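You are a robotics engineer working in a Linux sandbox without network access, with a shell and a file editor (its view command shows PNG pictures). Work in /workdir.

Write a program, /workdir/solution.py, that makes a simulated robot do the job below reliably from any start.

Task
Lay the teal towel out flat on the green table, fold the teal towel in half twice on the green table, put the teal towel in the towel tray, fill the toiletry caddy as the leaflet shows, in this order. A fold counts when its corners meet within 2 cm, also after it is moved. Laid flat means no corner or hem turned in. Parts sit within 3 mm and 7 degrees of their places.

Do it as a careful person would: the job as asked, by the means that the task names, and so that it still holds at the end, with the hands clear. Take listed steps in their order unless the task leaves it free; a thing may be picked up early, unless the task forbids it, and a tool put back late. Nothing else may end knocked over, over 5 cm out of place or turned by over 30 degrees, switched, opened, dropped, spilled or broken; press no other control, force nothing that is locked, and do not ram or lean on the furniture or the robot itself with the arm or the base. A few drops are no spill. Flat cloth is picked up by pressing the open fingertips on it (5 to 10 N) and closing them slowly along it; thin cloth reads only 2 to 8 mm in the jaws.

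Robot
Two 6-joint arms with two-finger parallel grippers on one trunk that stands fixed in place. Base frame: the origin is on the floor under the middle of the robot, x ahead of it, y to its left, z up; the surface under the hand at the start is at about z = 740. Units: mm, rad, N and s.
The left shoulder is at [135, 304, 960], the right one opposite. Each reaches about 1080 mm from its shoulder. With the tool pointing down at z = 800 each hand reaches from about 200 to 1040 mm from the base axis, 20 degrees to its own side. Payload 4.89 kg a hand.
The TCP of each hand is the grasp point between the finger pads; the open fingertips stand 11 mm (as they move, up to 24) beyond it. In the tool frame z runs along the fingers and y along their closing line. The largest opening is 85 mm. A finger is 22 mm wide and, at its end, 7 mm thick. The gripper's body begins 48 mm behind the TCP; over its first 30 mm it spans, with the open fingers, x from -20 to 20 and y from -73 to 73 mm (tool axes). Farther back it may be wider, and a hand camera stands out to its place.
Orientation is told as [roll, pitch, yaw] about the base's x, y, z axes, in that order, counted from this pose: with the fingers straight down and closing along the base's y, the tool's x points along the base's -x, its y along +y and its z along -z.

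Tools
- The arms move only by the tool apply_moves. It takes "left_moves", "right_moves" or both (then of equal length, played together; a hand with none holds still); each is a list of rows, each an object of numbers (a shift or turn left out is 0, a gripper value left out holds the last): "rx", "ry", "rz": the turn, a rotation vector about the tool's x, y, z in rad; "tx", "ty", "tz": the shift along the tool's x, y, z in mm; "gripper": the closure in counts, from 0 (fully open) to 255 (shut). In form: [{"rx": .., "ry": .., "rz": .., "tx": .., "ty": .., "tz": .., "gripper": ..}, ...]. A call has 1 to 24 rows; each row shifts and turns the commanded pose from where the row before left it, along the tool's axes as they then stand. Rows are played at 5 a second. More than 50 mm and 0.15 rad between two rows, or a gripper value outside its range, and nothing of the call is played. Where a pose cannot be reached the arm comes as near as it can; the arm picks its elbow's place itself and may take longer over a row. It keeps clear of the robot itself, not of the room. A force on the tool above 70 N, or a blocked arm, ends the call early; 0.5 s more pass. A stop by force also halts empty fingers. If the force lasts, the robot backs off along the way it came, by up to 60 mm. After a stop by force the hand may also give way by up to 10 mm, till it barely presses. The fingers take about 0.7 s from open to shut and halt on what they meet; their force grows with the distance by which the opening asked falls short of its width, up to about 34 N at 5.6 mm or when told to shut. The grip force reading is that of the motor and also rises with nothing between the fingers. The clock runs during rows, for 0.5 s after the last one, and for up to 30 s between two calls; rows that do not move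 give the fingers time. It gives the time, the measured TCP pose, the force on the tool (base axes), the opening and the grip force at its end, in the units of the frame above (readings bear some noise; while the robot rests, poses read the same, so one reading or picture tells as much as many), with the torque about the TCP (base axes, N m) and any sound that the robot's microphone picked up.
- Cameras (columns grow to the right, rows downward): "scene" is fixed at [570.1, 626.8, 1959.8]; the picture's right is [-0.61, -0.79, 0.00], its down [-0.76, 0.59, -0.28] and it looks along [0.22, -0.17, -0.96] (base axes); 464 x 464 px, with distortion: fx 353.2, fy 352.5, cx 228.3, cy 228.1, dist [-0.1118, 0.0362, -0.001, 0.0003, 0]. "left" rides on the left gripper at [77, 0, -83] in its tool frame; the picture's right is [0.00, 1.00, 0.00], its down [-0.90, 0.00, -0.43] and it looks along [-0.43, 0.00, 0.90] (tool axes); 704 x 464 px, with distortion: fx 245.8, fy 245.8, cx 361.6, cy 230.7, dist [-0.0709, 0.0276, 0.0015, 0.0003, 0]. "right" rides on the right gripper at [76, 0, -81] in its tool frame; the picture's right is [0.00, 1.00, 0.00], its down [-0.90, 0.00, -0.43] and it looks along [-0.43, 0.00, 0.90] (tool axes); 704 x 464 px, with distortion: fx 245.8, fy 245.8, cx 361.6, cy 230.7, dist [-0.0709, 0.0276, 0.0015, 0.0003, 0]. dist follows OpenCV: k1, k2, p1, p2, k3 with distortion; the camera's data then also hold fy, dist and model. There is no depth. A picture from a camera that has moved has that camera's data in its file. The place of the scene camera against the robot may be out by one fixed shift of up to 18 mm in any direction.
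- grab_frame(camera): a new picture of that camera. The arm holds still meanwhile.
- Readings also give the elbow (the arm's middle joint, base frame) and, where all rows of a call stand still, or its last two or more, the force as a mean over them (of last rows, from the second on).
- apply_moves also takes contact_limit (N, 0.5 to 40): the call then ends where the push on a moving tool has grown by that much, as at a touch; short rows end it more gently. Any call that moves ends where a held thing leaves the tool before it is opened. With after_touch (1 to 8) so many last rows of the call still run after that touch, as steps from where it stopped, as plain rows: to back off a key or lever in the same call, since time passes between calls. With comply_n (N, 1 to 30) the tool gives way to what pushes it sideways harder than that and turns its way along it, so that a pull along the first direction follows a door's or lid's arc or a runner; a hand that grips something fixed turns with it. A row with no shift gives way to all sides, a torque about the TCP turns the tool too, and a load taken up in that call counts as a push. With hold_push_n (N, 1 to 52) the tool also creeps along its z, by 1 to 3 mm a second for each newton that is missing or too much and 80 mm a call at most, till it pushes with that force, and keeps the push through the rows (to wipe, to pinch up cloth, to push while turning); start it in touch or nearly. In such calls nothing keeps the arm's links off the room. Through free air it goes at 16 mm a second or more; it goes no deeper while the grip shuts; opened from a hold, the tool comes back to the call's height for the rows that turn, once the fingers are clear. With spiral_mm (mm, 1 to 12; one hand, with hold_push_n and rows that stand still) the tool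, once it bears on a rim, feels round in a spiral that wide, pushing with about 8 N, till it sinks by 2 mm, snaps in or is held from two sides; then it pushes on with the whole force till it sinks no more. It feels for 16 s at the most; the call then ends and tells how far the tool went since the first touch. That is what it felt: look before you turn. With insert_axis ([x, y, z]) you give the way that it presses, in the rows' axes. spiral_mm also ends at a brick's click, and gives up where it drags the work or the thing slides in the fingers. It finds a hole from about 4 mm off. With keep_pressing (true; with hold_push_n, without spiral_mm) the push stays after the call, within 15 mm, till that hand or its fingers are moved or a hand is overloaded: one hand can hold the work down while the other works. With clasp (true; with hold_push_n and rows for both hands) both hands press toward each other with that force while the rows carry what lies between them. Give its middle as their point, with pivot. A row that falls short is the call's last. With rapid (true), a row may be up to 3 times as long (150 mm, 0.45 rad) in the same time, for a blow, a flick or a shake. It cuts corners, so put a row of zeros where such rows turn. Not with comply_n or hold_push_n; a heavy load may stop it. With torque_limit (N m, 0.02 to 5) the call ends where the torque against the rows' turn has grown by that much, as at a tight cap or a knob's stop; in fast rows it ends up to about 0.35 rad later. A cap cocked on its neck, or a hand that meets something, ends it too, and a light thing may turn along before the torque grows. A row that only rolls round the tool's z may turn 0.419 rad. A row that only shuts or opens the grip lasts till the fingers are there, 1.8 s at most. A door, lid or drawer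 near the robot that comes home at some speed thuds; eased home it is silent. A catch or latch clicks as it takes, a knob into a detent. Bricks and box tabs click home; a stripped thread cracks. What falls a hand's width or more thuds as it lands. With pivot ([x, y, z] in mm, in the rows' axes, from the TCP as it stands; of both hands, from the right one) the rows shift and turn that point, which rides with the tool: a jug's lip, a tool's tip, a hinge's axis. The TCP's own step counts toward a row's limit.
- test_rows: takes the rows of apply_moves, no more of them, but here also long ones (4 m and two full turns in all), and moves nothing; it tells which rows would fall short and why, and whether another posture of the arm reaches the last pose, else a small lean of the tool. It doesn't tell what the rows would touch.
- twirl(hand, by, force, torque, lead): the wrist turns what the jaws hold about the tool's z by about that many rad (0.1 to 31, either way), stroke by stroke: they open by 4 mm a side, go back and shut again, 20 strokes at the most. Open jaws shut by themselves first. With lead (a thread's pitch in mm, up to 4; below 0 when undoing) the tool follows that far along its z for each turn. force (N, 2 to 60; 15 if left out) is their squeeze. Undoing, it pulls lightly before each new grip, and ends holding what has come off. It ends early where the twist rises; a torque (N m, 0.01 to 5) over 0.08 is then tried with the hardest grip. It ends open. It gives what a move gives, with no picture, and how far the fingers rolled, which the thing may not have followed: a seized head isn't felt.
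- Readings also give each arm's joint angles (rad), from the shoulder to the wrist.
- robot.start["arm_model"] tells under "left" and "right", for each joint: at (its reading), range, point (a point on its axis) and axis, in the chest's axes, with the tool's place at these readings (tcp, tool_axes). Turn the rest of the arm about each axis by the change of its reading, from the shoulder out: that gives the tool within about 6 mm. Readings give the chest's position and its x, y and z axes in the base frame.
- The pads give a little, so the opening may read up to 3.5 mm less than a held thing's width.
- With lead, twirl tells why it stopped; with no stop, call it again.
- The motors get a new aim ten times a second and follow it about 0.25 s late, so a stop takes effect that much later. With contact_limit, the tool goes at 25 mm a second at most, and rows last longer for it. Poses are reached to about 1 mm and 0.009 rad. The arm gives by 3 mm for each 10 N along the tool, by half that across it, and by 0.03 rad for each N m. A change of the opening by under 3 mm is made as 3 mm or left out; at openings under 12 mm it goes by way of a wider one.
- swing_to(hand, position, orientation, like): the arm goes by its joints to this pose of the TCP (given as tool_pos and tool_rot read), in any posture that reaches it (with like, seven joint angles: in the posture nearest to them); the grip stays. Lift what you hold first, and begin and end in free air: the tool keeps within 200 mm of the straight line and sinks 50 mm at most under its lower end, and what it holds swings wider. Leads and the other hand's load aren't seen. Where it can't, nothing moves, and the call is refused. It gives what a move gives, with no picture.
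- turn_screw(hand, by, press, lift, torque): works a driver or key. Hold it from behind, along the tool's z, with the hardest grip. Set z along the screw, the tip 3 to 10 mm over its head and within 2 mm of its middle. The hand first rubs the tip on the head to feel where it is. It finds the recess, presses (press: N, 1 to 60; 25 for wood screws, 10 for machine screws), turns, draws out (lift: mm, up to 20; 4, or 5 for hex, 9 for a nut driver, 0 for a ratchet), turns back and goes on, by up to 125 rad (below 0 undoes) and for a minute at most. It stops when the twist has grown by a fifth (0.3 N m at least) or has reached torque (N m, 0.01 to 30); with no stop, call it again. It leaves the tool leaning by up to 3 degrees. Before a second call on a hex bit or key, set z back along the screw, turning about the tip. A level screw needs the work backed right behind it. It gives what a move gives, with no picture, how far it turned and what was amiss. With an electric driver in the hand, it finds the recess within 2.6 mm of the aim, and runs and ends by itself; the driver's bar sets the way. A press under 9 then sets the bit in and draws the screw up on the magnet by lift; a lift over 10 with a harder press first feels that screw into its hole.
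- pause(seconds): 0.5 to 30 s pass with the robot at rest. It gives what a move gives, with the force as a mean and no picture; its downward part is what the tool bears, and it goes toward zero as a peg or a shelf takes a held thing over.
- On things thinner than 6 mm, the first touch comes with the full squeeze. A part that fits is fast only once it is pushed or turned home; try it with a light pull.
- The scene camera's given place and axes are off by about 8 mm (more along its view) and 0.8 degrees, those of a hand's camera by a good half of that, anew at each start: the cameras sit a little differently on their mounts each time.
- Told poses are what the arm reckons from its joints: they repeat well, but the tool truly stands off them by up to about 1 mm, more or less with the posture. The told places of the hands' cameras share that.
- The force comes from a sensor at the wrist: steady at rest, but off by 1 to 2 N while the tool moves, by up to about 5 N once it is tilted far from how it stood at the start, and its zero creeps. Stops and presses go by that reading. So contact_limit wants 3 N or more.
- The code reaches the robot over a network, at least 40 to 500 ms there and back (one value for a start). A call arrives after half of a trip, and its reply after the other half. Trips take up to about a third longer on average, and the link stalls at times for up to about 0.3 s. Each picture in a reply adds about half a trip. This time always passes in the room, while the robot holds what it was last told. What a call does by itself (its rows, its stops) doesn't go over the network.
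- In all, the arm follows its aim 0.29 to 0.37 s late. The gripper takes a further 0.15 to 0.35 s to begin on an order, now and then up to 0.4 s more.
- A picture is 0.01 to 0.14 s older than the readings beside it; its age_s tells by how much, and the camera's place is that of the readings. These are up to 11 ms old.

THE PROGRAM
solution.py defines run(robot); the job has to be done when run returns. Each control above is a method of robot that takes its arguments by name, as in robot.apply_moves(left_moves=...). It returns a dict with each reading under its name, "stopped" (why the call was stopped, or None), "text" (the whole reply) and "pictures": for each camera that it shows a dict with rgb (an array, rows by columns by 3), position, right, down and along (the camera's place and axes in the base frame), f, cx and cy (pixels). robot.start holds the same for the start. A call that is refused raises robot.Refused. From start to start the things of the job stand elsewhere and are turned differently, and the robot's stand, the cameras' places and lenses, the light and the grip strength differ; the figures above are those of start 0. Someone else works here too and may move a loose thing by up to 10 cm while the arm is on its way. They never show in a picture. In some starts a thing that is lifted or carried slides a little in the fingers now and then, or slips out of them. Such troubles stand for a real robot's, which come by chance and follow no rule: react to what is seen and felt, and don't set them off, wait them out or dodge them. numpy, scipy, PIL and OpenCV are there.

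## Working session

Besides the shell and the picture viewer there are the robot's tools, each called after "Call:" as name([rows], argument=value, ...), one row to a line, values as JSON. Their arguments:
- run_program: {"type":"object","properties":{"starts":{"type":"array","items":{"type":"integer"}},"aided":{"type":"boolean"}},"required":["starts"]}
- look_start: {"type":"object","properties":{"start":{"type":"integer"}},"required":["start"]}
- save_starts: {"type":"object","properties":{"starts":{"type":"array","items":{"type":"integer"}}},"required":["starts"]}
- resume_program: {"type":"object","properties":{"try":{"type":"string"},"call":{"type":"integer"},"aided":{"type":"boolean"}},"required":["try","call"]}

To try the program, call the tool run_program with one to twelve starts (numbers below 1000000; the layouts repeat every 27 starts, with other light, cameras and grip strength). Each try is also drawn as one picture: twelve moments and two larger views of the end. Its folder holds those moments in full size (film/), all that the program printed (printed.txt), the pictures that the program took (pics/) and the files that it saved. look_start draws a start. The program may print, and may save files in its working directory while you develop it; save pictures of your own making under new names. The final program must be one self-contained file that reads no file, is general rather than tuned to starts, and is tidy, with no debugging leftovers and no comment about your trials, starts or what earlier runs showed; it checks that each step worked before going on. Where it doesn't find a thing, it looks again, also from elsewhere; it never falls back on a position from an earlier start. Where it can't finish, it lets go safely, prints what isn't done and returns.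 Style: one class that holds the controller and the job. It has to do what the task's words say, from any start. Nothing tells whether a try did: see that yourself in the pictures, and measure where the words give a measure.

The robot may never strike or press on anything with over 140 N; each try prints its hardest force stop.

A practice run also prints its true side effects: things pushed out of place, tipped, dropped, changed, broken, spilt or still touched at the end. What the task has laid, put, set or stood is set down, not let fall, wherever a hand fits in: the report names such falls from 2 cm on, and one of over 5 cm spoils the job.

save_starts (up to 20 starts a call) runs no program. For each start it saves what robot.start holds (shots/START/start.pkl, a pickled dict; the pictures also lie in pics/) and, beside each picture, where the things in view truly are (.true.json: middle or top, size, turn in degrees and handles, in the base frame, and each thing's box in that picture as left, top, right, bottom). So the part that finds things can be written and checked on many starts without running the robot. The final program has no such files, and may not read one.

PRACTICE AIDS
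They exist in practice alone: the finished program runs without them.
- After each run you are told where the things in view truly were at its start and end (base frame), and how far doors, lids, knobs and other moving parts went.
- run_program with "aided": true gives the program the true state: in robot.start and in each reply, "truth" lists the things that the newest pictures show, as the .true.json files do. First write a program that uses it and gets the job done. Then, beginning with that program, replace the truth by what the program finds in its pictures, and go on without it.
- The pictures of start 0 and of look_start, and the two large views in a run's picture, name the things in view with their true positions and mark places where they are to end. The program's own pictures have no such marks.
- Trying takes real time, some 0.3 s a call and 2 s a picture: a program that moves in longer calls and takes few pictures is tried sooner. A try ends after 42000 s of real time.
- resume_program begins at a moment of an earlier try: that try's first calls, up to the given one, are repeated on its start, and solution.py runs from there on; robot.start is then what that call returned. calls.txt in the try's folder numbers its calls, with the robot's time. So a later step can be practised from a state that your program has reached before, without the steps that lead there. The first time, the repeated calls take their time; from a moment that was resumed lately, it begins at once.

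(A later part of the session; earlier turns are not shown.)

```bash
cd /workdir; sed -n 300,571p src/30_towel.py; cat src/35_job.py
```

```text
                ends.append((left.flaw + right.flaw, len(ends), (right.point, left.point)))
        return min(ends)[2] if ends else None

    def spread(self, width=None):
        """Draw the towel that both hands hold by a short edge out over the table, and let go."""
        spot = self.flat_spot()
        if not width:
            spot[0] -= self.strain('right', placed(spot, (40, 386)), 1045)
        held = self.drape(spot, width)
        self.carry(held(340, 55), held(386, 12), step=25, rest=2)
        self.let_go(HANDS, 35)

    def first_grip(self, shape, skip):
        """A pose for pinching up a crumpled towel: inside a sharp corner if there is room, else well inside its rim."""
        rim = (shape.line + .45 * (shape.line.mean(0) - shape.line))[::20]
        points = [corner.point + 44 * corner.inward for corner in sorted(shape.corners, key=lambda corner: corner.flaw) if corner.flaw < 12]
        points += sorted(rim, key=lambda point: -norm(point - rim.mean(0)))
        points = [point for point in points if point[1] > 30 and cv2.pointPolygonTest(np.float32(shape.line), point.tolist(), True) > 16]
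        poses = []
        for point in points:
            rolls = [0] + [PI / 2, -PI / 2, PI] * (not self.strain('left', point, 915))
            options = (outward('left', self.world(point), 0, roll) for roll in rolls if not self.strain('left', point, 1050))
            poses += itertools.islice(filter(self.fits, options), 1)
        if poses:
            return poses[skip % len(poses)]
        return outward('left', self.world(min(points or rim, key=lambda point: norm(point - (0, 200)))))

    def find_tail(self, centre):
        """The lowest tip of the towel that hangs near a point in the air, from two level pictures; None if it is not seen."""
        ahead = raised(unit(azimuth('right', centre)), 0)
        aside = np.cross(UP, ahead)
        curtain = centre + grid(0, 200, 1.5) @ np.array([aside, UP])
        rays = []
        for side in (-80, 80):
            self.move({'right': outward('right', centre - 230 * ahead + side * aside - 60 * UP, 1.75, .35)}, opening=85, rest=5)
            view = self.look('right')
            rays.append([(view['position'], tip) for tip in lowest_tips(sample(view, view['tint'], curtain)[..., 0] < -.11, curtain)])
        crossings = [crossing(*pair) for pair in itertools.product(*rays)]
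        return min(crossings, key=lambda found: found[0][2] + 5 * found[1] + .3 * norm((found[0] - centre)[:2]), default=[None])[0]

    def take_tail(self, hang):
        """Hang the towel from the left hand over a point and clamp its lowest tip, a corner, with the right.

        The fingers miss a tip that faces them broadside, so the towel is turned between tries.
        """
        height = 400
        for attempt in range(4):
            self.carry({'left': outward('left', self.world(hang, 850), 0, attempt % 2 * PI / 2)}, step=30, rest=4)
            tail = self.find_tail(self.world(hang, height))
            if tail is None or tail[2] < self.table_z + 330:
                height = 900 - height
                continue
            position, axes = outward('right', tail + (2 + 4 * attempt) * UP, 1.85, .35)
            wanted = position + 22 * axes[:, 2]
            position = within_reach('right', wanted, axes)[0]
            self.shift(['left'], position - wanted, step=6, rest=3)
            self.move({'right': (position - 100 * axes[:, 2], axes)}, {'right': (position, axes)}, step=25)
            self.set_fingers(['right'], 0)
            if self.has_cloth('right'):
                return
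            self.move({'right': (position - 140 * axes[:, 2] + 20 * UP, axes)}, opening=85, rest=0)
        raise RuntimeError("the towel's lowest corner was not caught")

    def open_out(self, shape, attempt):
        """Get hold of a diagonal and draw the two corners that hang below it onto the table; go on with one of them."""
        self.pinch({'left': self.first_grip(shape, attempt)}, 45, heap=55, forces=(2, 4, 8)[min(attempt, 2):])
        end = np.array([self.flat_spot()[0] + 35, 360, -.35])
        hang = np.array([end[0] + 100, 200])
        hang[0] -= self.strain('right', hang, 1030)
        start = self.tip('left')[:2]
        self.carry(*({'left': outward('left', self.world(*station))}
                     for station in ((start, 130), ((start + hang) / 2, 480), (hang, 700))), step=35, rest=0)
        self.take_tail(hang)

        def held(back, height, width):
            return {'right': outward('right', self.world(placed(end, (0, -back)), height), .2),
                    'left': outward('left', self.world(placed(end, (width, -back)), height))}

        self.carry(held(250, 420, self.span() - 30), held(250, 380, self.span() - 30), step=25, rest=4)
        width = self.tauten('left', held(250, 380, 500)) - 12
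        self.carry(*(held(back, height, width) for back, height in ((250, 370), (250, 290), (200, 230), (70, 115), (0, 55))), step=25)
        self.let_go(['left'])
        if width > 420:
            self.take_flap()
        else:
            self.let_go(['right'])

    def take_flap(self):
        """With the left hand, take the corner that shares a short edge with the right hand's; then spread the towel."""
        right = self.tip('right')[:2]
        shape = trace(share(self.overview(right + (95, -255), 300, 40), ['teal'], self.world(MAP, 3)) > .55)
        corners = [corner for corner in (shape.corners if shape else [])
                   if corner.flaw < 14 and 140 < norm(corner.point - right) < 295 and (right - corner.point)[1] > 100]
        if not corners:
            return self.let_go(['right'])
        corner = min(corners, key=lambda corner: corner.point[0] + 5 * corner.flaw)
        turn = bearing(corner.inward) - PI / 4
        left = corner.point + turned((10, INSET), turn)
        grip = self.square(right, left, 0, PI / 2 - turn)['left']
        if not self.fits(grip, 3):
            raise RuntimeError('there is no room for taking the corner')
        self.pinch({'left': grip})
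        width = min(self.span(), 225)

        def held(offset, height, back):
            return {'right': outward('right', self.world(right + offset, height), .3),
                    'left': self.square(right, right + offset + width * unit(-back), height, back)['left']}

        self.carry({'left': self.square(right, left, 70, PI / 2 - turn)['left'], 'right': self.pose('right')},
                   held((20, -10), 200, .42 * PI), held((25, -70), 380, .2 * PI), held((20, -220), 460, 0), step=30, rest=0)
        self.spread()

    # ------------------------------------------------------------ folding

    def lower_edge(self, expected, within, layers):
        """The corner toward u of the edge that lies on the table, and that edge's turn, as a spot."""
        corner, shape = self.corner_near([self.look()], expected[:2], within, layers)
        offsets = turned(shape.line - corner.point, -expected[2])
        edge = shape.line[(offsets[:, 0] < -10) & (offsets[:, 0] > -200) & (np.abs(offsets[:, 1]) < 20)]
        if len(edge) < 10:
            raise RuntimeError("the towel's lower edge does not lie straight")
        return np.r_[corner.point, bearing(straight_line(edge[edge[:, 0].argsort()])[1])]

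    def fold_across(self, end):
        """First fold: take the near corners, draw the towel over the table's edge and bring them back onto its far end.

        The upper layer is set a little toward u: it has the longer way round the second fold.
        """
        spot = self.fold_spot()
        width = self.take_end(*end)
        held = self.drape(spot, width)
        for more in (0, 35):
            self.carry(held(285 + more, 200), held(250 + more, 175), held(215 + more, 165), step=25, rest=2)
            edge = self.lower_edge(np.r_[placed(spot, (TOWEL_WIDTH, 0)), spot[2]], 60, 1)
            if edge[1] > 5:
                break
        edge[2] = .7 * edge[2] + .3 * spot[2] + .019
        self.carry(*(self.square(*placed(edge, [(-13 - width, y - 4), (-9, y)]), height, -edge[2])
                     for y, height in ((211, 159), (137, 149), (80, 106), (45, 64), (26, 24))), step=20, rest=2)
        self.let_go(HANDS)
        return placed(edge, (-TOWEL_WIDTH / 2, TOWEL_LENGTH / 4))

    def slide(self, point, offset, opening=70):
        """Press lightly on something low at a point of the table, and slide it by an offset."""
        tip = self.world(point)
        yaw = self.heading + PI / 2 + PI * (not self.can_turn_to(tip[:2], self.heading + PI / 2))
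        self.go(*aim('left', tip + 110 * UP, yaw, 0), opening=opening, rest=0)
        self.go(*aim('left', tip + 38 * UP, yaw, 0), step=25)
        self.go(*aim('left', tip - 12 * UP, yaw, 0), step=4, contact_limit=3.5, rest=0)
        self.shift(['left'], self.world(offset) - self.world((0, 0)), step=12, hold_push_n=3, rest=2)
        self.shift(['left'], 90 * UP, step=25, rest=0)

    def sideways(self, point, height, degrees, lean, opening=0):
        """The left hand pointing along a direction of the table, one finger under the other, the lower one's tip at a point."""
        toward = self.heading - math.radians(degrees)
        axes = attitude(toward + PI / 2, lean * unit(toward))
        return {'left': (self.world(point, height) - axes @ (0, -math.copysign(opening / 2, axes[2, 1]), fingertip(opening)), axes)}

    def clamp(self, point, degrees, lean, run):
        """Clamp cloth that overhangs the table. The lower finger comes from below and stays still, so as not to rub it."""
        start = point - run * unit(math.radians(degrees))
        under = [self.sideways(point - (0, short), height, degrees, lean, 85) for short, height in ((8, -32), (0, -16), (0, -3))]
        if not (self.move(self.sideways(start, 110, degrees, .9, 85), self.sideways(start, -32, degrees, 1.2, 85), opening=85)
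                and self.move(*under, step=5, contact_limit=15)):
            self.shift(['left'], self.world((0, -30)) - self.world((0, 0)), step=10)
            raise RuntimeError('an arm was held up')
        for opening in (68, 48, 28, 0):
            self.move(self.sideways(point, 0, degrees, lean, max(opening, 8)), opening=opening)

    def take_side(self, shape):
        """Take the side edge of the once folded towel.

        A pinch would shift the loose corners against each other, so they are slid over the table's edge and clamped.
        """
        near, far, other, _ = (corner.point for corner in self.rectangle(shape))
        hem = shape.line[np.abs(shape.line[:, 0] - near[0] - 25) < 20, 1].min()
        offsets = np.array([(u, -OVERHANG - hem) for u in range(-30, 60, 2)])
        offset = offsets[(self.ease_of_side_grip(far + offsets + (12, -33)) - np.abs(offsets[:, 0]) / 5).argmax()]
        self.slide((near + other) / 2 + (0, 65), offset)
        corner, shape = self.corner_near(self.overview(far + offset + (50, -110), 270, 30), far + offset, 30, 2)
        side = shape.line[(np.abs(shape.line[:, 0] - corner.point[0]) < 40) & (np.abs(shape.line[:, 1] - 20) < 15)].mean(0)
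        spot = np.r_[corner.point, bearing(corner.point - side) - PI / 2]
        back = (spot[1] + 4) / math.cos(spot[2]) + 22 * math.tan(spot[2])
        if not 12 < far[1] - hem - back < 34:
            raise RuntimeError('the towel did not slide as far as it should')
        grip = placed(spot, (22, -back))
        degrees = next(degrees for degrees in range(85, 180)
                       if self.strain('left', grip - 266 * unit(math.radians(degrees)), NEAREST_WRIST))
        self.clamp(grip, degrees, 1.33, 34)
        pose = outward('right', self.world(placed(spot, (12, -33)), 6), .22, PI / 2 - .1)
        self.pinch({'right': pose}, 40, creep=5 * (norm(pose[1][:2, 2]) > .25))
        if self.opening('left') < 4 or self.opening('right') < 5:
            raise RuntimeError('the fingers caught only one layer')

    def fold_along(self, shape):
        """Second fold: take the side edge, turn the towel in the air, draw it over the table's edge and fold it."""
        u = self.lane_edge(215) + 36
        u -= self.strain('right', (u + 30, 90), 1060)
        self.take_side(shape)
        right = self.tip('right')[:2]
        width = self.span() - 3

        def held(at, height, back=0.0, degrees=140, lean=.7, nearer=0, lower=0):
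            left = at + turned((math.sqrt(width ** 2 - nearer ** 2 - lower ** 2), -nearer), -back)
            return {'right': self.square(at, left, height, back, .3)['right'], **self.sideways(left, height - lower, degrees, lean)}

        clear = right[0] + 75 - self.strain('right', right + (75, 0), 1045)
        self.carry(held(right + (30, 0), 70, PI / 2, 88, 1.15), step=20, rest=0)
        self.carry(held((clear, right[1]), 200, .45 * PI, 97, 1.0), held((clear, right[1] - 40), 305, .3 * PI, 120, .9),
                   held((u, -45), 310, 0, 150, .9, lower=20), step=30, rest=4)
        self.carry(*(held((u, v), height, nearer=nearer, lower=20 - nearer)
                     for v, height, nearer in ((-45, 230, 0), (45, 215, 2), (115, 195, 5), (255, 120, 14), (200, 112, 12))),
                   held((u, 158), 110, 0, 148, .75, 10, 6), step=22, rest=2)
        spot = np.array([u + width + 20, 48, 0])
        for within, arc in ((60, [(110, 104, 148, .75, 8), (70, 79, 155, .8, 9), (46, 53, 162, .85, 10)]), (28, [(33, 32, 165, .85, 12)])):
            spot += (self.lower_edge(spot, within, 2) - spot) * (1, 1, .5)
            self.carry(*(held(placed(spot, (-18.5 - width, y)), height, -spot[2], degrees, lean, nearer)
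                         for y, height, degrees, lean, nearer in arc), step=20, rest=2)
        self.set_fingers(['left'], 30)
        self.shift(['left'], -60 * self.pose('left')[1][:, 2] - 12 * UP, step=15, rest=0)
        self.let_go(HANDS)
        return placed(spot, (-TOWEL_LENGTH / 4, TOWEL_WIDTH / 4))

    # ------------------------------------------------------------ into the tray

    def find_tray(self):
        """The tray's middle and its turn, counted so that its short side runs about along u; None if it is not seen."""
        colours = set(PALETTE) - {'table', 'grey'}
        for centre in ((300, 210), (380, 210), (300, 120), (300, 320)):
            views = self.overview(np.array(centre), 380)
            low, high = (share(views, colours, self.world(MAP, height)) > .5 for height in (0, TRAY_HEIGHT))
            patch = largest(ndimage.binary_opening(low & high & (MAP[..., 0] > 0) & (np.abs(MAP[..., 1] - 250) < 246), iterations=3))
            if patch.any():
                middle, sides, degrees = cv2.minAreaRect(MAP[patch].astype(np.float32))
                if norm(np.sort(sides) - TRAY_INSIDE - 12) < 20:
                    return np.r_[middle, wrap(math.radians(degrees + 90 * (sides[0] > sides[1])), PI)]
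        return None

    def take_stack(self, shape, degrees):
        """Slide the folded towel's loose corners over the table's edge, clamp them from a direction and lift the towel."""
        corner = self.rectangle(shape)[2].point
        self.slide(corner + (-95, 65), (0, -39 - corner[1]))
        corner = self.corner_near(self.overview(corner * (1, 0) + (-40, 0), 240, 30), (corner[0], -36), 50, 2)[0].point
        if not -50 < corner[1] < -27:
            raise RuntimeError('the towel did not slide as far as it should')
        grip = np.array([corner[0] - 32, -2.5 + 11 * math.cos(math.radians(degrees))])
        self.clamp(grip, degrees, 1.2, 55)
        self.carry(*(self.sideways(grip + ahead * unit(2.4), height, degrees, 1.2)
                     for ahead, height in ((5, 40), (25, 90), (65, 165), (80, 245))), step=20)

    def put_in_tray(self, shape):
        """Lay the folded towel into the tray, on a curve that draws first its long and then its short edge straight."""
        tray = self.find_tray()
        if tray is None:
            raise RuntimeError('the towel tray was not found')

        def held(x, y, height, lean=1.2, back=0, opening=0):
            point = placed(tray, (x - 97, y - 128) + (54 - back) * unit(math.radians(slant)))
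            return self.sideways(point, height, math.degrees(tray[2]) + slant, lean, opening)

        for slant in range(58, 34, -2):
            if (posture('left', *held(56, 155, 200)['left'])[0] < MAX_STRETCH
                    or tray[2] + math.radians(slant) < self.heading - azimuth('left', self.world(tray[:2])) + .15):
                break
        self.take_stack(shape, 90 + slant)
        self.carry(held(12, 70, 235), held(12, 70, 228), step=30, rest=6)
        self.carry(*(held(*station) for station in (
            (33, 112, 228), (54, 155, 224), (56, 155, 195), (66, 130, 160), (76, 100, 130), (78, 66, 103),
            (62, 35, 78), (32, 12, 58, 1.1), (0, 0, 44, 1.05))), step=49, rest=2)
        for release in ((40, 1.05, 0, 40), (26, .85, 8, 45), (16, .6, 18, 50), (18, .4, 40, 60), (26, .3, 52, 60), (110, .3, 58, 60)):
            self.move(held(0, 0, *release), opening=release[3], step=14)
        return tray[:2]

    # ------------------------------------------------------------ the towel's part of the job

    def lies_in_tray(self, shape):
        tray = self.find_tray()
        return tray is not None and outside(turned(shape.line - tray[:2], -tray[2]), TRAY_INSIDE).max() < 6

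    def do_towel(self, rounds=40):
        """Look at the towel and take the step that its state calls for, till it lies folded in the tray.

        A poor fold is made anew; each time, the next one is judged a little less strictly.
        """
        folds, lays, mishaps, slack = 0, 0, 0, 6.0
        for _ in range(rounds):
            shape = self.see_towel(*self.towel_view)
            self.towel_view = WHOLE_LANE
            stowed = folds == 2 and shape.line[:, 0].max() > 200
            if folds and not self.is_folded(shape, folds, slack + 10 * stowed):
                shape = self.see_towel(shape.line.mean(0), 330, 2 * folds + stowed)
                if not self.is_folded(shape, folds, slack + 10 * stowed):
                    folds, slack = 0, slack + 1
                    continue
            if folds == 2 and not stowed and self.corner_gap(shape) > 14 + slack / 2.5:
                folds, slack = 0, slack + 1
            if stowed and self.lies_in_tray(shape):
                return
            end = self.free_end(shape)
            if stowed or mishaps > 2:
                folds, end = 0, None
            try:
                if folds == 2:
                    self.towel_view = self.put_in_tray(shape), 300, 5
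                elif folds == 1:
                    self.towel_view, folds = (self.fold_along(shape), 260, 4), 2
                elif end and self.is_flat(shape):
                    self.towel_view, folds, lays = (self.fold_across(end), 330, 2), 1, 0
                elif end and lays < 3:
                    lays += 1
                    self.spread(self.take_end(*end))
                else:
                    lays = 0
                    self.open_out(shape, mishaps)
                mishaps = 0
            except RuntimeError as mishap:
                print(f'Trying again: {mishap}.')
                mishaps += 1
                self.put_down()
        raise RuntimeError('the towel does not lie folded in its tray')
```

```bash
cd /workdir; cat src/40_caddy.py src/90_run.py
```

```text
    # ------------------------------------------------------------ finding toiletries

    def find_part(self, views, part, centre, half, in_caddy=False):
        """A loose part's top as x, y, z, yaw and whether it lies on its side; None if it is not in the views."""
        pitch = 2.0 if half > 60 else 1.0
        cells = grid(centre, half, pitch)
        free = (self.on_table(cells)[..., 1] > 0) & (self.on_table(cells)[..., 1] < 520)
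        for other in self.seated:
            free &= norm(cells - self.place_of(other)) > other.top[0] / 2 + 8
        over_caddy = outside(turned(cells - self.caddy[:2], -self.caddy[3]), CADDY_SIZE) < 0
        bases = [(self.table_z + BOARD_HEIGHT, ~over_caddy), (self.table_z, ~over_caddy)]
        bases += [(self.caddy[2], over_caddy), (self.caddy[2] - POCKET_DEPTH, over_caddy)] * in_caddy
        shapes = [(part.height, part.top, False)] + [(BOTTLE_WIDTH / 2, (BOTTLE_BODY, BOTTLE_WIDTH), True)] * (part in BOTTLES)
        best = .15, None
        for (base, region), (height, size, lying) in itertools.product(bases, shapes):
            score, yaws = match(self.part_area(views, part, raised(cells, base + height), lying), size, pitch)
            score *= free & region
            for _ in range(2):
                cell = np.unravel_index(score.argmax(), score.shape)
                if score[cell] < best[0]:
                    break
                guess = np.r_[cells[cell], base + height, yaws[cell]]
                fitted, agreement = fit_outline(views, flat_model(*outline(size)), guess, (4, 4, .15, .1), (pitch + .7, 1.5, 1),
                                                far_side=not lying)
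                merit = score[cell] * agreement / (1 + ((fitted[2] - guess[2]) / 4) ** 2)
                if agreement > .4 and merit > best[0]:
                    best = merit, (np.r_[fitted[:2], guess[2], fitted[3]], lying)
                score[norm(cells - cells[cell]) < 25] = 0
        return best[1]

    @staticmethod
    def part_area(views, part, points, lying):
        """How much a level grid of points looks like the top of a part."""
        pitch = points[0, 1, 0] - points[0, 0, 0]
        if part in BOTTLES and not lying:
            shoulder = cv2.GaussianBlur(share(views, [part.colour], points - 20 * UP), (0, 0), 10 / pitch)
            return share(views, ['white'], points) * np.minimum(5 * shoulder, 1)
        area = share(views, [part.colour], points)
        if lying or part.colour == 'terracotta':
            area = cv2.morphologyEx(area, cv2.MORPH_CLOSE, cv2.getStructuringElement(cv2.MORPH_ELLIPSE, (int(36 / pitch) | 1,) * 2))
        return area

    def place_of(self, part):
        return self.caddy[:2] + turned(part.place, self.caddy[3])

    def survey(self, attempt=0):
        """Look over the board from three sides and note where the loose parts are; later attempts look wider."""
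        self.rise()
        views = [self.look_at(self.world(self.board + np.multiply(offset, 1 + attempt / 2)), 320, turn)
                 for offset, turn in (((0, -50), -1.2), ((0, 0), .3), ((-60, 20), 1.9), ((110, 0), 1.0))[:3 + (attempt > 0)]]
        self.track_caddy(views)
        self.last_seen = {}
        for part in PARTS:
            found = part not in self.seated and self.find_part(views, part, self.world(self.board)[:2], 330 + 50 * attempt, attempt > 1)
            if found:
                self.last_seen[part] = found

    def rise(self, height=150):
        climb = self.table_z + height - self.pose('left')[0][2]
        if climb > 0:
            self.shift(['left'], climb * UP, rest=0)

    def circle(self, xy, count, height=150):
        """Pictures with the upright, open hand over one point, at evenly spread turns of the wrist."""
        self.rise(height)
        position = raised(xy, self.table_z + height)
        first = math.copysign(PI - PI / count, posture('left', *self.pose('left'))[2])
        views = []
        for turn in np.linspace(first, -first, count):
            self.go(position, attitude(posture('left', position, TOOL_DOWN)[1] + turn), opening=85, rest=2)
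            views.append(self.look())
        return views

    def inspect(self, part):
        """Find a part and look at it from all round; gives its pose, whether it lies, and the views."""
        for attempt in range(5):
            if part not in self.last_seen:
                self.survey(attempt)
            if part not in self.last_seen:
                continue
            pose, _ = self.last_seen.pop(part)
            views = self.circle(pose[:2], 4 if part in BOTTLES else 3)
            found = self.find_part(views, part, pose[:2], 50, attempt > 1)
            if found:
                self.last_seen[part] = found
                if norm(found[0][:2] - pose[:2]) < 15:
                    return (*found, views)
        raise RuntimeError(f'the {part.name} was not found')

    @staticmethod
    def label_facing(part, pose, views):
        """The bearing of the pale label on a standing bottle."""
        around = np.radians(np.arange(360))
        heights = pose[2] - part.height + np.r_[24:42:2, 12:18:2, 48:54:2]
        surface = raised(np.tile(pose[:2] + BOTTLE_WIDTH / 2 * unit(around), (len(heights), 1, 1)), heights[:, None])
        pale, weights = [], []
        for view in views:
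            tint = sample(view, view['tint'], surface)[..., :2]
            pale.append(norm(tint[:9].mean(0) - tint[9:].mean(0)))
            weights.append(np.maximum(np.cos(around - bearing(view['position'] - pose[:3])) - .45, 1e-3) ** 2 * np.isfinite(pale[-1]))
        pale = (np.nan_to_num(pale) * weights).sum(0) / (np.sum(weights, 0) + 1e-9)
        beyond = np.abs(wrap(around[:, None] - around)) - LABEL_HALF_ANGLE
        return around[(-np.sign(beyond) * (np.exp(-(beyond / .15) ** 2) + .1) @ pale).argmax()]

    # ------------------------------------------------------------ handling toiletries

    def gap_to_others(self, part, points, height):
        """The least gap between points and the things other than a part that reach over a height."""
        gaps = [outside(turned(points - at[:2], -at[3]), (90, 30) if lying else other.foot or other.top).min()
                for other, (at, lying) in self.last_seen.items() if other is not part and at[2] + 15 * lying > height]
        gaps += [norm(points - self.place_of(other)).min() - other.top[0] / 2 for other in self.seated]
        if self.caddy[2] > height:
            gaps.append(outside(turned(points - self.caddy[:2], -self.caddy[3]), CADDY_SIZE).min())
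        return min(gaps + [200])

    def free_place(self, part):
        """A clear place on the near part of the table, to stand a part on."""
        places = [(u, v) for u in range(-140, 0, 20) for v in (100, 150)]
        return self.world(max(places, key=lambda place: min(
            self.room(np.array(place)), self.gap_to_others(part, self.world([place])[:, :2], 0), 100) - place[1] / 10))[:2]

    def choose_yaws(self, part, pose, facing):
        """The room for the fingers, the tool's yaw for taking a part, and its yaw against the caddy for setting it down."""
        fingers = np.array([(x, y * (part.top[0] / 2 + 15)) for x in (-11, 0, 11) for y in (-1, 1)])
        plans = []
        for pick in (pose[3] + np.array([PI / 2, -PI / 2]) if len(part.top) == 2 else np.arange(0, 2 * PI, PI / 12)):
            room = min(self.gap_to_others(part, pose[:2] + turned(fingers, pick), pose[2] - part.hold - 3), 12)
            if facing is None:
                puts = [PI / 2, -PI / 2] + [PI / 2 - .3, PI / 2 + .3] * (len(part.top) == 1)
            else:
                puts = [pick - facing - PI / 2]
            for put in puts:
                if self.can_turn_to(pose[:2], pick) and self.can_turn_to(self.place_of(part), self.caddy[3] + put):
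                    plans.append((room - abs(wrap(put - PI / 2)) - .2 * abs(wrap(self.caddy[3] + put - pick)), room, pick, put))
        return max(plans)[1:]

    def settle(self, point, axes, drop):
        """Bring the point that lies a drop below the TCP to a place, as nearly as the arm can."""
        for _ in range(3):
            self.go(point - drop * axes[:, 2], axes, step=20, rest=2)
            position, now = self.pose('left')
            if norm((point - position - drop * now[:, 2])[:2]) < .35:
                break

    def take(self, part, pose, yaw):
        """Grip a standing part by its top; False if it has moved meanwhile or is not held."""
        axes, width = attitude(yaw), part.top[0]
        self.go(raised(pose[:2], self.pose('left')[0][2]), axes, opening=width + 14, rest=0)
        self.settle(pose[:3] + 14 * UP, axes, fingertip(width))
        again, agreement = fit_outline([self.look()], flat_model(*outline(part.top)), pose, (4, 4, .1, .1), (2, 1.2), far_side=True)
        if agreement < .35 or norm(again[:2] - pose[:2]) > 2.5:
            return False
        if not self.shift(['left'], -(14 + part.hold) * UP, step=5, contact_limit=6):
            return False
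        self.set_fingers(['left'], width - 5)
        return self.holds(width)

    def holds(self, width):
        return width - 4 < self.opening('left') < width + 3 and self.reading['left_gripper_force'] > 5

    def release(self, width):
        self.set_fingers(['left'], min(width + 9, 85))
        self.shift(['left'], -22 * self.pose('left')[1][:, 2], step=8, rest=0)

    def seat(self, part, axes, drop, offset):
        """Lower a held part into its place; True if it went all the way.

        Feeling round shakes the caddy, so it is kept for a part that a straight push does not bring in.
        """
        floor = self.caddy[2] - POCKET_DEPTH + part.seat

        def short():
            return self.pose('left')[0][2] - drop - floor > 3

        self.settle(raised(self.place_of(part), floor + 16) - offset * axes[:, 0], axes, drop)
        self.shift(['left'], -18 * UP, step=2, contact_limit=4)
        for search in ({}, {'spiral_mm': 3}):
            if short() and self.holds(part.top[0]):
                self.play({'left': [{}] * 5}, hold_push_n=8, **search)
        return not short()

    def nudge(self, part, pose):
        """Slide a low part to where the fingers have more room beside it, without pushing it off the board."""
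        rim = pose[:2] + turned(outline(part.top)[0], pose[3])
        on_board = pose[2] > self.table_z + part.height + BOARD_HEIGHT / 2

        def merit(offset):
            gaps = [self.gap_to_others(part, rim + way * offset, 0) for way in (.3, .6, 1)]
            overhang = on_board * max(self.room(self.on_table(rim + offset)).max(), 0)
            return 3 * min(*gaps, 0) + min(gaps[-1], 25) + self.choose_yaws(part, pose + np.r_[offset, 0, 0], None)[0] - 3 * overhang

        offset = max((length * unit(way) for length in (25, 40) for way in np.arange(0, 2 * PI, PI / 12)), key=merit)
        self.slide(self.on_table(pose), self.on_table(pose[:2] + offset) - self.on_table(pose), 8)
        self.last_seen[part] = pose + np.r_[offset, 0, 0], False

    def put_in(self, part, attempt):
        """One try at moving a part to its place in the caddy; what does not go in is stood on the table."""
        pose, lying, views = self.inspect(part)
        if lying:
            return self.stand_up(part, pose, views)
        room, pick, put = self.choose_yaws(part, pose, self.label_facing(part, pose, views) if part in BOTTLES else None)
        if part.height < 25 and (room < 1.5 and attempt % 3 < 2 or attempt == 4):
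            return self.nudge(part, pose)
        width = part.top[0]
        del self.last_seen[part]
        if not self.take(part, pose, pick):
            return self.release(width + 7)
        position = self.pose('left')[0]
        drop, offset = position[2] - pose[2] + part.height, (pose[:3] - position) @ attitude(pick)[:, 0]
        height = self.table_z + 106 + drop
        self.go(raised(pose[:2], height), attitude(pick), step=25, rest=0)
        for aside in ((0, 0), (0, -30)):
            if not self.holds(width):
                break
            self.go(raised(self.place_of(part) + turned(aside, self.caddy[3]), height), attitude(self.caddy[3] + put), step=30, rest=2)
            if self.track_caddy([self.look(load=part)]) and self.holds(width):
                self.go(raised(self.place_of(part), height), attitude(self.caddy[3] + put), rest=0)
                if self.seat(part, attitude(self.caddy[3] + put), drop, offset):
                    self.seated.add(part)
                    return self.release(width)
                self.rise(height - self.table_z)
        if self.holds(width):
            place = self.free_place(part)
            self.set_down(place, self.pose('left')[1], drop * UP)
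            self.last_seen[part] = np.r_[place, self.table_z + part.height, pose[3]], False
        self.release(width + 7)

    def set_down(self, xy, axes, over_foot):
        """Stand the held part on the table; over_foot leads from its foot to the TCP."""
        position = raised(xy, self.table_z) + over_foot
        self.move({'left': (position + 110 * UP, axes)}, {'left': (position + 14 * UP, axes)}, step=25)
        self.shift(['left'], -20 * UP, step=2, contact_limit=3.5)

    def stand_up(self, part, pose, views):
        """Take a lying bottle across its body and stand it on the table, the hand level and beyond the table's edge."""
        del self.last_seen[part]
        ends = [grid(pose[:2] + side * (BOTTLE_BODY / 2 + 8) * unit(pose[3]), 5, 1) for side in (1, -1)]
        cap = pose[3] + PI * np.argmax([share(views, ['white'], raised(end, pose[2] + 5)).mean() for end in ends])
        cap += next(aside for aside in (0, .1, -.1, .2, -.2, .3, -.3) if self.can_turn_to(pose[:2], cap + aside + PI))
        axes = attitude(cap + PI, -.15 * unit(cap))
        middle = pose[:3] + raised(8 * unit(cap), 0)
        self.go(middle - 110 * axes[:, 2], axes, opening=56, rest=0)
        self.go(middle - 50 * axes[:, 2], axes)
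        if self.go(middle - 14 * axes[:, 2], axes, step=5, contact_limit=6):
            self.set_fingers(['left'], BOTTLE_WIDTH - 5)
            self.rise(170)
        if not self.holds(BOTTLE_WIDTH):
            return self.release(47)
        place, toward = self.free_place(part), self.heading - PI / 2
        self.go(raised(place, self.table_z + 170), attitude(toward + PI), step=30, rest=0)
        axes = attitude(toward + PI, (PI / 2 - .15) * unit(toward))
        self.set_down(place, axes, (BOTTLE_BODY / 2 + 8) * UP - 14 * axes[:, 2])
        self.release(47)
        self.move({'left': (raised(place - 60 * unit(toward), self.table_z + 130), axes)},
                  {'left': (raised(place, self.table_z + 170), attitude(toward + PI))}, step=25, rest=0)
        self.last_seen[part] = np.r_[place, self.table_z + part.height, 0], False

    # ------------------------------------------------------------ the caddy's part of the job

    def find_seated(self, part, views):
        """The x, y, z, yaw of a part's top if it is to be seen in its place, else None."""
        expected = np.r_[self.place_of(part), self.caddy[2] - POCKET_DEPTH + part.seat + part.height, self.caddy[3]]
        fitted, agreement = fit_outline(views, flat_model(*outline(part.top)), expected, (4, 4, 1, .1), (2, 1.2), far_side=True)
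        if agreement < .3 or norm(fitted[:2] - expected[:2]) > 4 or abs(fitted[2] - expected[2]) > 5:
            return None
        return np.r_[fitted[:2], expected[2], fitted[3]]

    def face_label(self, part):
        """Look at a seated bottle's label and turn the bottle till it faces the caddy's front."""
        for _ in range(4):
            views = self.circle(self.place_of(part), 4)
            self.track_caddy(views)
            pose = self.find_seated(part, views)
            askew = 0 if pose is None else wrap(self.caddy[3] - PI / 2 - self.label_facing(part, pose, views))
            if abs(askew) < .06:
                return
            askew = np.clip(askew, -.8, .8)
            yaw = self.caddy[3] + PI / 2
            yaw += PI * (not all(self.can_turn_to(pose[:2], yaw + turn) for turn in np.linspace(-askew, askew, 5) / 2))
            if self.take(part, pose, yaw - askew / 2):
                self.go(self.pose('left')[0] + 2 * UP, attitude(yaw + askew / 2), rest=2)
                self.shift(['left'], -2 * UP)
            self.release(part.top[0])

    def misplaced(self):
        """The parts that are not to be seen in their places; the pot is judged by its lid, the dish by its soap."""
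        views = self.circle(self.caddy[:2], 4, 190)
        self.track_caddy(views)
        return {part for part in self.seated if self.find_seated(part, views) is None
                and not any(other.place == part.place and other.seat > part.seat for other in self.seated)}

    def do_caddy(self):
        """Put the parts in, in the leaflet's order, till all are seen in their places."""
        self.park('right')
        self.survey()
        for _ in range(3):
            for part in (part for part in PARTS if part not in self.seated):
                for attempt in range(8):
                    if part not in self.seated:
                        self.put_in(part, attempt)
                if part not in self.seated:
                    raise RuntimeError(f'the {part.name} did not go into its place')
                if part in BOTTLES:
                    self.face_label(part)
            self.seated -= self.misplaced()
            if len(self.seated) == len(PARTS):
                return
        raise RuntimeError('not all toiletries are in their places')

    # ------------------------------------------------------------ the whole job

    def get_bearings(self):
        self.board = self.table_patch(self.find_table(), -1)
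        self.calibrate('right')
        self.park('right')
        self.calibrate('left')
        self.find_edge()
        self.survey()

    def clear_away(self):
        """Set down what the hands still hold and take them back."""
        if self.heading is not None and any(map(self.has_cloth, HANDS)):
            self.put_down()
        elif self.reading['left_gripper_force'] > 5 and self.opening('left') < 62:
            self.shift(['left'], (self.table_z - self.pose('left')[0][2]) * UP, step=5, contact_limit=4)
            self.release(self.opening('left'))
        for hand in HANDS:
            self.park(hand)

    def work(self):
        steps = [('finding the table and the caddy', self.get_bearings),
                 ('laying out, folding and putting away the towel', self.do_towel),
                 ('filling the caddy', self.do_caddy)]
        try:
            while steps:
                steps[0][1]()
                steps.pop(0)
        except (RuntimeError, ValueError, self.robot.Refused) as failure:
            print(f'Stopped: {failure}. Not done:', '; '.join(name for name, _ in steps))
        self.clear_away()


def run(robot):
    Housekeeper(robot).work()
```

```bash
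cd /workdir; cat /tmp/ed.py; cat dev/build.sh; cat dev/mk.py; echo ------; cat dev/r4.py | cut -c1-220 | head -150
```

```text
import re
def sub(f,a,b,n=1):
    p='/workdir/src/'+f; s=open(p).read(); assert s.count(a)>=1,(f,a); open(p,'w').write(s.replace(a,b) if n==0 else s.replace(a,b,n))
def between(f,a,z,b):
    p='/workdir/src/'+f; s=open(p).read(); i=s.index(a); j=s.index(z,i) if z else len(s); open(p,'w').write(s[:i]+b+s[j:])
#!/bin/bash
cd /workdir; cat src/[0-8]*.py dev/tail1.py dev/tail2.py dev/$1.py > solution.py; python3 -m py_compile solution.py; python3 -m pyflakes solution.py 2>/dev/null
import sys,pickle
# usage: mk.py LIMIT start:variant ...   0 towel only, 1 forced redo after fold 2, 2 forced redo after stow, 3 with caddy
key=lambda n: round(sum(pickle.load(open(f'/workdir/shots/{n}/start.pkl','rb'))['left_tool_pos']),1)
var={key(a.split(':')[0]):int(a.split(':')[1]) for a in sys.argv[2:]}
open('/workdir/dev/r4.py','w').write(f'''def run(robot):
    k=DevT(Spy(robot)); v=next((v for c,v in {var}.items() if abs(sum(robot.start['left_tool_pos'])-c)<.4),0); k.forced=2*(v in(1,2)); k.late=v==2; k.collect=v==2; k.limit={sys.argv[1]}; k.setup()
    try:
        k.do_towel(); print('RESULT towel done t%d'%k.robot.time)
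        if v==3: k.do_caddy()
    except RuntimeError as e: print('FAILED',e)
    k.clear_away()
''')
------
def run(robot):
    k=DevT(Spy(robot)); v=next((v for c,v in {2059.0: 2, 2017.9: 2, 1931.8: 2, 1984.6: 2, 2081.0: 2, 1858.9: 2, 2109.5: 2, 2153.9: 2, 1900.7: 2, 2067.0: 2, 2001.8: 2, 1961.3: 2}.items() if abs(sum(robot.start['left_tool_
    try:
        k.do_towel(); print('RESULT towel done t%d'%k.robot.time)
        if v==3: k.do_caddy()
    except RuntimeError as e: print('FAILED',e)
    k.clear_away()
```

```bash
cd /workdir; cat /tmp/det.py; echo -----; cat /tmp/c2.py; echo ----; cat /tmp/k.py; ls runs/048_start0 | head -50
```

```text
def hem_ends(view, centre):
    """For an upright grid of points across a view: how much each looks like the end of a layer's hem."""
    aside = raised(unit(bearing(centre - view['position']) + PI / 2), 0)
    tint = np.nan_to_num(sample(view, view['tint'], centre + grid(0, 60, .5) @ np.array([aside, UP])))
    teal = ndimage.maximum_filter(ndimage.uniform_filter((tint[..., 0] < -.1) * 1.0, (6, 3)), (1, 7))
    along, up = (ndimage.gaussian_filter(tint[..., ::2] * (1, .6), (2, 1.5, 0), order=order) for order in ((0, 1, 0), (1, 0, 0)))
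    return aside, teal * np.tanh(np.maximum(norm(along) - .5 * norm(up), 0) / .04)
def corners(k, views, C, dbg=None):
    centre = k.world(C, 10)
    cells = np.mgrid[-40:14, -14:45, 1:34].reshape(3, -1).T + np.r_[C, 0]
    points = k.world(cells[:, :2], cells[:, 2])
    votes, where = [], []
    for view in views:
        aside, ends = hem_ends(view, centre)
        ahead = np.cross(aside, UP)
        rays = points - view['position']
        hits = rays * ((centre - view['position']) @ ahead / (rays @ ahead))[:, None] + view['position'] - centre
        where.append(np.c_[hits[:, 2], hits @ aside])
        votes.append(ndimage.map_coordinates(ends, (where[-1].T + 60) * 2, order=1))
        if dbg is not None: dbg.append(ends)
    votes, where = np.array(votes), np.array(where)
    out = []
    for _ in range(6):
        score = votes.sum(0); b = score.argmax(); out.append(np.r_[cells[b], score[b]])
        votes[norm((where - where[:, b, None]) / (3, 2.2)) < 1] = 0
    return np.array(out)
-----
import sys,glob,json,pickle
exec(open('/tmp/k.py').read()); exec(open('/tmp/det.py').read())
np.set_printoptions(precision=1,suppress=True,linewidth=200)
run='046_start14'; k=K(run)
P=pickle.load(open(f'/workdir/runs/{run}/peeks.bin','rb'))
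files=sorted(glob.glob(f'/workdir/runs/{run}/pics/*_left.png'))[-len(P):]
views=[]
for p,f in list(zip(P,files))[:6]:
    j=json.load(open(f[:-3]+'json')); rgb=cv2.GaussianBlur(cv2.imread(f)[...,::-1].astype(np.float32),(0,0),.7)
    views.append(dict(j,position=p['position'],axes=p['axes'],tint=np.log(rgb+6)@np.float32([[1,0,0],[-1,-1,1],[0,1,0]])-k.tints['left'][1]))
print(P[0]['Q']); print(corners(k,views,P[0]['C'])); print(corners(k,views[:5],P[0]['C']))
----
import glob,pickle,zlib
src=''.join(open(f).read() for f in sorted(glob.glob('/workdir/src/[0-8]*.py')))
exec(src)
np.set_printoptions(precision=2,suppress=True,linewidth=200)
class R0: start={}
def K(run):
    k=Housekeeper(R0); k.__dict__.update(pickle.loads(zlib.decompress(open(f'/workdir/runs/{run}/state.bin','rb').read()))); k.last_seen={PARTS[i]:x for i,x in k.last_seen.items()}; return k
import json
def things(n):
    out={}
    for f in glob.glob(f'/workdir/shots/{n}/pics/*.true.json'):
        d=json.load(open(f))
        for t in (d if isinstance(d,list) else d.get('things',d)): out[t['name']]=t
    return out
def KS(n):
    T=things(n); k=Housekeeper(R0); t=T['green table']; k.heading=wrap(math.radians(t['yaw']),PI); k.origin=np.array(t['top'][:2])-unit(k.heading-PI/2)*420
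    t=T['towel tray inside']; k.tray=np.r_[k.on_table(np.array(t['top'])),wrap(k.heading-math.radians(t['yaw']),PI)]; return k
calls.txt
film
film.png
log.txt
peek_204.bin
peek_328.bin
pics
printed.txt
solution.py
state.bin
```

```bash
cd /workdir; cat dev/tail1.py; echo -------; cat dev/tail2.py
```

```text
# ======================= dev harness
import builtins
def print(*a):
    with open('log.txt','a') as f: builtins.print(*a,file=f)
    if str(a[0]).startswith(('RESULT','FAILED','Trying')): builtins.print(*a)
np.set_printoptions(precision=1,suppress=True,linewidth=200)
NAMES=dict(zip([p.name for p in PARTS],['shampoo bottle','conditioner bottle','shower gel bottle','body lotion bottle','lip balm tin','cotton bud pot','soap dish','pot lid','lavender soap']))
class Spy:
    def __init__(s,r): s.r=r; s.start=r.start; s.truth={t['name']:t for t in r.start.get('truth') or []}; s.Refused=r.Refused; s.n=0; s.pics=0; s.was={}; s.watch=True; s.hard=''; s.time=0
    def __getattr__(s,name):
        def call(**kw):
            r=getattr(s.r,name)(**kw); s.n+=1; s.time=r.get('time',s.time)
            for t in r.get('truth') or []:
                s.truth[t['name']]=t
                if s.watch and t['name']!='teal towel' and ('centre' in t or 'top' in t):
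                    t=dict(t,centre=t.get('centre',t.get('top')))
                    o=s.was.setdefault(t['name'],t)
                    if norm(np.subtract(t['centre'],o['centre']))>3: print('RESULT MOVED #%d'%s.n,t['name'],np.subtract(t['centre'],o['centre']).round().tolist()); s.was[t['name']]=t
            if 'left_tool_pos' in r:
                extra=[l for l in r['text'].split('chest axes')[-1].split('\n')[1:] if l and 'changed by as much' not in l and 'stops so far' not in l]
                extra+=[l for l in r['text'].split('\n') if 'out of reach' in l]
                hard=[l for l in extra if 'hardest press' in l]; extra=[l for l in extra if 'hardest press' not in l]
                if hard and hard[0]!=s.hard: s.hard=hard[0]; print('RESULT #%d'%s.n,hard[0])
                if extra or (r['stopped'] and not kw.get('contact_limit')): print('    #%d'%s.n,str(r['stopped'])[:70],'|',' | '.join(extra)[:260])
            return r
        return call
_fit=fit_outline; LASTFIT=[None]
def fit_outline(*a,**k):
    r=_fit(*a,**k); LASTFIT[0]=r; return r
class Dev(Housekeeper):
    def T(s,n): return s.robot.truth.get(NAMES.get(n,n))
    def say(s,*a): print('#%d t%d'%(s.robot.n,s.robot.time),*a)
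    def inspect(s,part):
        r=super().inspect(part); t=s.T(part.name)
        s.say('inspect',part.name,r[0],'lying' if r[1] else '', (np.r_[r[0][:2]-t['centre'][:2],r[0][2]-t['foot_top_z'][1]],t['yaw'],t['tilt']) if t else ''); return r
    def take(s,part,pose,yaw):
        r=super().take(part,pose,yaw); s.say(' take',r,'check',LASTFIT[0][0][:2]-pose[:2],'%.2f'%LASTFIT[0][1],'at',s.pose('left')[0]-pose[:3],'open',s.opening('left'),s.reading['left_gripper_force']); return r
    def settle(s,point,axes,drop):
        n=s.robot.n; super().settle(point,axes,drop); p,R=s.pose('left'); s.say('  settle',s.robot.n-n,point-p-drop*R[:,2])
    def track_caddy(s,views):
        old=s.caddy.copy(); r=super().track_caddy(views); s.say('  caddy',r,'%.2f'%LASTFIT[0][1],(s.caddy-old)*[1,1,1,57.3]); return r
    def seat(s,part,axes,drop,offset):
        r=super().seat(part,axes,drop,offset); p,R=s.pose('left')
        s.say(' seat',r,'foot over caddy top %.1f'%(p[2]-drop-s.caddy[2]),'xy',(p+drop*R[:,2])[:2]-s.place_of(part),'F',s.reading['left_force'],'open',s.opening('left')); return r
    def report(s):
        c=s.T('toiletry caddy')
        if not c: return
        a=math.radians(c['yaw']); print('caddy',c['centre'],c['yaw'],c['tilt'])
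        for p in PARTS:
            t=s.T(p.name); print('  %-15s'%p.name,turned(np.subtract(t['centre'][:2],c['centre'][:2]),-a)-p.place,t['foot_top_z'],'yaw',wrap(t['yaw']-c['yaw'],360),'tilt',t['tilt'])
-------
def fmt(a): return '('+','.join('%d'%round(x) for x in np.ravel(a))+')'
class DevT(Dev):
    def tw(s,tag):
        t=s.T('teal towel')
        if not t: return s.say(tag)
        K=np.array(t['own_corners']); Q=np.c_[s.on_table(K),K[:,2]-740]
        s.say(tag,' '.join(fmt(q) for q in Q),'open',t['lies_open'],'top',int(t['top_z']-740))
        return Q
    def see_towel(s,*a,**k):
        if s.robot.time>s.limit and a[2]==1: raise RuntimeError('time')
        r=super().see_towel(*a,**k); s.save(); s.tw('SEE'); print('      area %.3f'%(r.area/295/410),'box',fmt(np.sort(cv2.minAreaRect(r.line.astype(np.float32))[1])),'room %d'%s.room(r.line).min(),' '.join(fmt(c.point)+'f%.0f'%c.flaw for c in r.corners)); return r
    def corner_near(s,views,point,*a):
        try: r=super().corner_near(views,point,*a)
        finally: s.tw('NEAR '+fmt(point))
        print('      found',r[0].point,'f%.0f'%r[0].flaw); return r
    def pinch(s,poses,*a,**k):
        try: super().pinch(poses,*a,**k)
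        finally: s.say('pinch',*[h[0]+fmt(s.tip(h))+' o%.1f'%s.opening(h) for h in poses],'|',*['x%d l%.2f'%(wrap(math.degrees(s.heading-bearing(p[1][:,0])),360),norm(p[1][:2,2])) for p in poses.values()])
    def carry(s,*st,**k):
        try: super().carry(*st,**k)
        finally:
            e={h:s.pose(h)[0]-st[-1][h][0] for h in st[-1]}
            s.tw(' carry '+' '.join(h[0]+fmt(s.tip(h))+(' OFF'+fmt(e[h]) if norm(e[h])>6 else '')+(' F%d'%norm(s.reading[h+'_force']) if norm(s.reading[h+'_force'])>6 else '') for h in st[0])+' |')
    def find_tail(s,*a):
        r=super().find_tail(*a); K=np.array(s.T('teal towel')['own_corners']); K=K[K[:,2].argmin()]
        s.tw('tailseen '+('None' if r is None else fmt(np.r_[s.on_table(r),r[2]-740])+' err'+fmt(np.r_[s.on_table(r)-s.on_table(K),r[2]-K[2]]))+' |'); return r
    def take_tail(s,*a):
        super().take_tail(*a); K=np.array(s.T('teal towel')['own_corners']); d=lambda h:np.sort(norm(np.c_[s.on_table(K),K[:,2]-740]-s.tip(h)))
        s.say('tail r%s o%.1f'%(fmt(s.tip('right')),s.opening('right')),'R to corners',fmt(d('right')),'L',fmt(d('left')))
    def take_stack(s,*a):
        super().take_stack(*a); s.gap('lifted D%d'%a[1],2)
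    def do_caddy(s):
        s.robot.watch=False; super().do_caddy()
    def calibrate(s,h):
        super().calibrate(h); s.say('cal',h,s.caddy*[1,1,1,57.3],s.mount[h]*[1,1,1,57.3,57.3,57.3],'%.2f'%LASTFIT[0][1])
    def save(s):
        import pickle,zlib
        open('state.bin','wb').write(zlib.compress(pickle.dumps({k:({PARTS.index(p):x for p,x in v.items()} if k=='last_seen' else v) for k,v in s.__dict__.items() if k in('mount','tints','table_z','origin','heading','board','caddy','last_seen')})))
    def load(s,blob):
        import pickle,zlib,base64
        s.__dict__.update(pickle.loads(zlib.decompress(base64.b64decode(blob)))); s.last_seen={PARTS[i]:x for i,x in s.last_seen.items()}
    def slide(s,*a):
        s.tw(' preslide'); super().slide(*a); s.tw(' slid')
    def lower_edge(s,*a):
        r=super().lower_edge(*a); s.say('  lower',r*[1,1,57.3]); return r
    def take_side(s,*a):
        r=super().take_side(*a); s.tw(' side inset %.0f l%s o%.1f'%(0,fmt(s.tip('left')),s.opening('left'))); return r
    def label_facing(s,part,pose,views):
        r=super().label_facing(part,pose,views); t=s.T(part.name); s.say('  label err',t and '%.0f'%wrap(math.degrees(r)+90-t['yaw'],360)); return r
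    def misplaced(s):
        r=super().misplaced(); print('RESULT misplaced',[p.name for p in r],'t%d'%s.robot.time); s.report(); return r
    def let_go(s,*a):
        super().let_go(*a); s.tw(' letgo')
    def flat_spot(s):
        r=super().flat_spot(); s.say('  flatspot',r*[1,1,57.3]); return r
    def fold_spot(s):
        r=super().fold_spot(); s.say('  foldspot',r*[1,1,57.3]); return r
    def find_tray(s):
        r=super().find_tray(); t=s.T('towel tray inside'); s.say('tray',r if r is None else r*[1,1,57.3],t and (s.on_table(np.array(t['top'])),wrap(math.degrees(s.heading)-t['yaw'],180))); return r
    def gap(s,tag,pairs):
        Q=s.tw(tag)
        if Q is None: return
        if pairs==1:
            m=min(([(0,1),(3,2)],[(0,3),(1,2)]),key=lambda m:sum(norm(Q[i,:2]-Q[j,:2]) for i,j in m))
            out=sorted((Q[i,0],(Q[i]-Q[j])[:2]*np.sign(Q[i,2]-Q[j,2])) for i,j in m)
            print('RESULT',tag,'top-bottom',[o[1].round() .tolist() for o in out])
        else:
            Q=Q[Q[:,2].argsort()]; print('RESULT',tag,'max %.0f'%max(norm(a[:2]-b[:2]) for a in Q for b in Q),' '.join(fmt(q-Q[0]) for q in Q[1:]))
    def drape(s,*a):
        h=super().drape(*a); s.say('  drape',{n:np.round(c.cell_contents,1).tolist() for n,c in zip(h.__code__.co_freevars,h.__closure__) if n in('lead','width','roll')}); return h
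    def is_flat(s,shape):
        r=super().is_flat(shape)
        if r: print('RESULT flat t%d'%s.robot.time)
        return r
    forced=0; late=False; limit=1e9
    def is_folded(s,shape,folds,slack):
        r=super().is_folded(shape,folds,slack); s.gap('fold%d%s %s box%s t%d'%(folds,'T'*int(slack>15),r,fmt(np.sort(cv2.minAreaRect(shape.line.astype(np.float32))[1])),s.robot.time),folds)
        if folds==2 and slack>15 and s.collect and s.last!=s.nput:
            s.last=s.nput; s.rec=[]; C=s.rectangle(shape)[0].point
            for i,w in enumerate((-.3,.25,.8,1.35,1.9)): s.look_from(np.r_[C-90*unit(w),80],np.r_[C,15],i==0)
            s.rise(190); s.dump('tray',C)
        if folds==2 and s.collect and slack<15: return super().is_folded(shape,folds,20)
        if folds==2 and s.forced and (slack>15)==s.late:
            s.forced-=1; r=False
        return r
    collect=False; last=0; nput=0; rec=[]
    def put_in_tray(s,*a):
        s.nput+=1; return super().put_in_tray(*a)
    def look_from(s,*a):
        v=super().look_from(*a)
        if 'rgb' in v: s.rec.append({k:v[k] for k in('position','axes','dist','cx','cy','f','fy')}|{'told':v['told'][0]})
        return v
    def dump(s,kind,C):
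        import pickle
        pickle.dump(dict(kind=kind,C=C,Q=s.tw(kind),views=s.rec,tint=s.tints['left'][1]),open('peek_%d.bin'%s.robot.n,'wb'))
    def loose_corners(s,shape):
        s.rec=[]; r=super().loose_corners(shape); s.dump('table',s.rectangle(shape)[2].point); return r
    def corner_gap(s,shape):
        r=super().corner_gap(shape); Q=s.tw('gap'); Q=Q[Q[:,2].argsort(),:2]; t=max(norm(p-p[:,None]).max() for p in (Q,Q+LAYER_CREEP))
        print('RESULT gap seen %.0f true %.0f'%(r,t)); return t-3 if s.collect else r
    def tauten(s,*a):
        b=s.span(); r=super().tauten(*a); s.tw(' tauten %.0f -> %.0f'%(b,r)); return r
    def nudge(s,part,pose):
        print('RESULT nudge',part.name); super().nudge(part,pose); s.say(' nudged by',s.last_seen[part][0]-pose)
    def face_label(s,part):
        n=s.robot.n; s.say('face',part.name); super().face_label(part)
        t,c=s.T(part.name),s.T('toiletry caddy')
        print(('RESULT ' if s.robot.n-n>12 else '')+'faced',part.name,s.robot.n-n,'yaw',wrap(t['yaw']-c['yaw'],360))
    def setup(k):
        k.get_bearings()
        t=k.T('green table'); k.say('table',k.on_table(np.array(t['top'])),'%.2f'%math.degrees(k.heading),'z %.1f'%k.table_z)
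        k.say('parts',len(k.last_seen))
```

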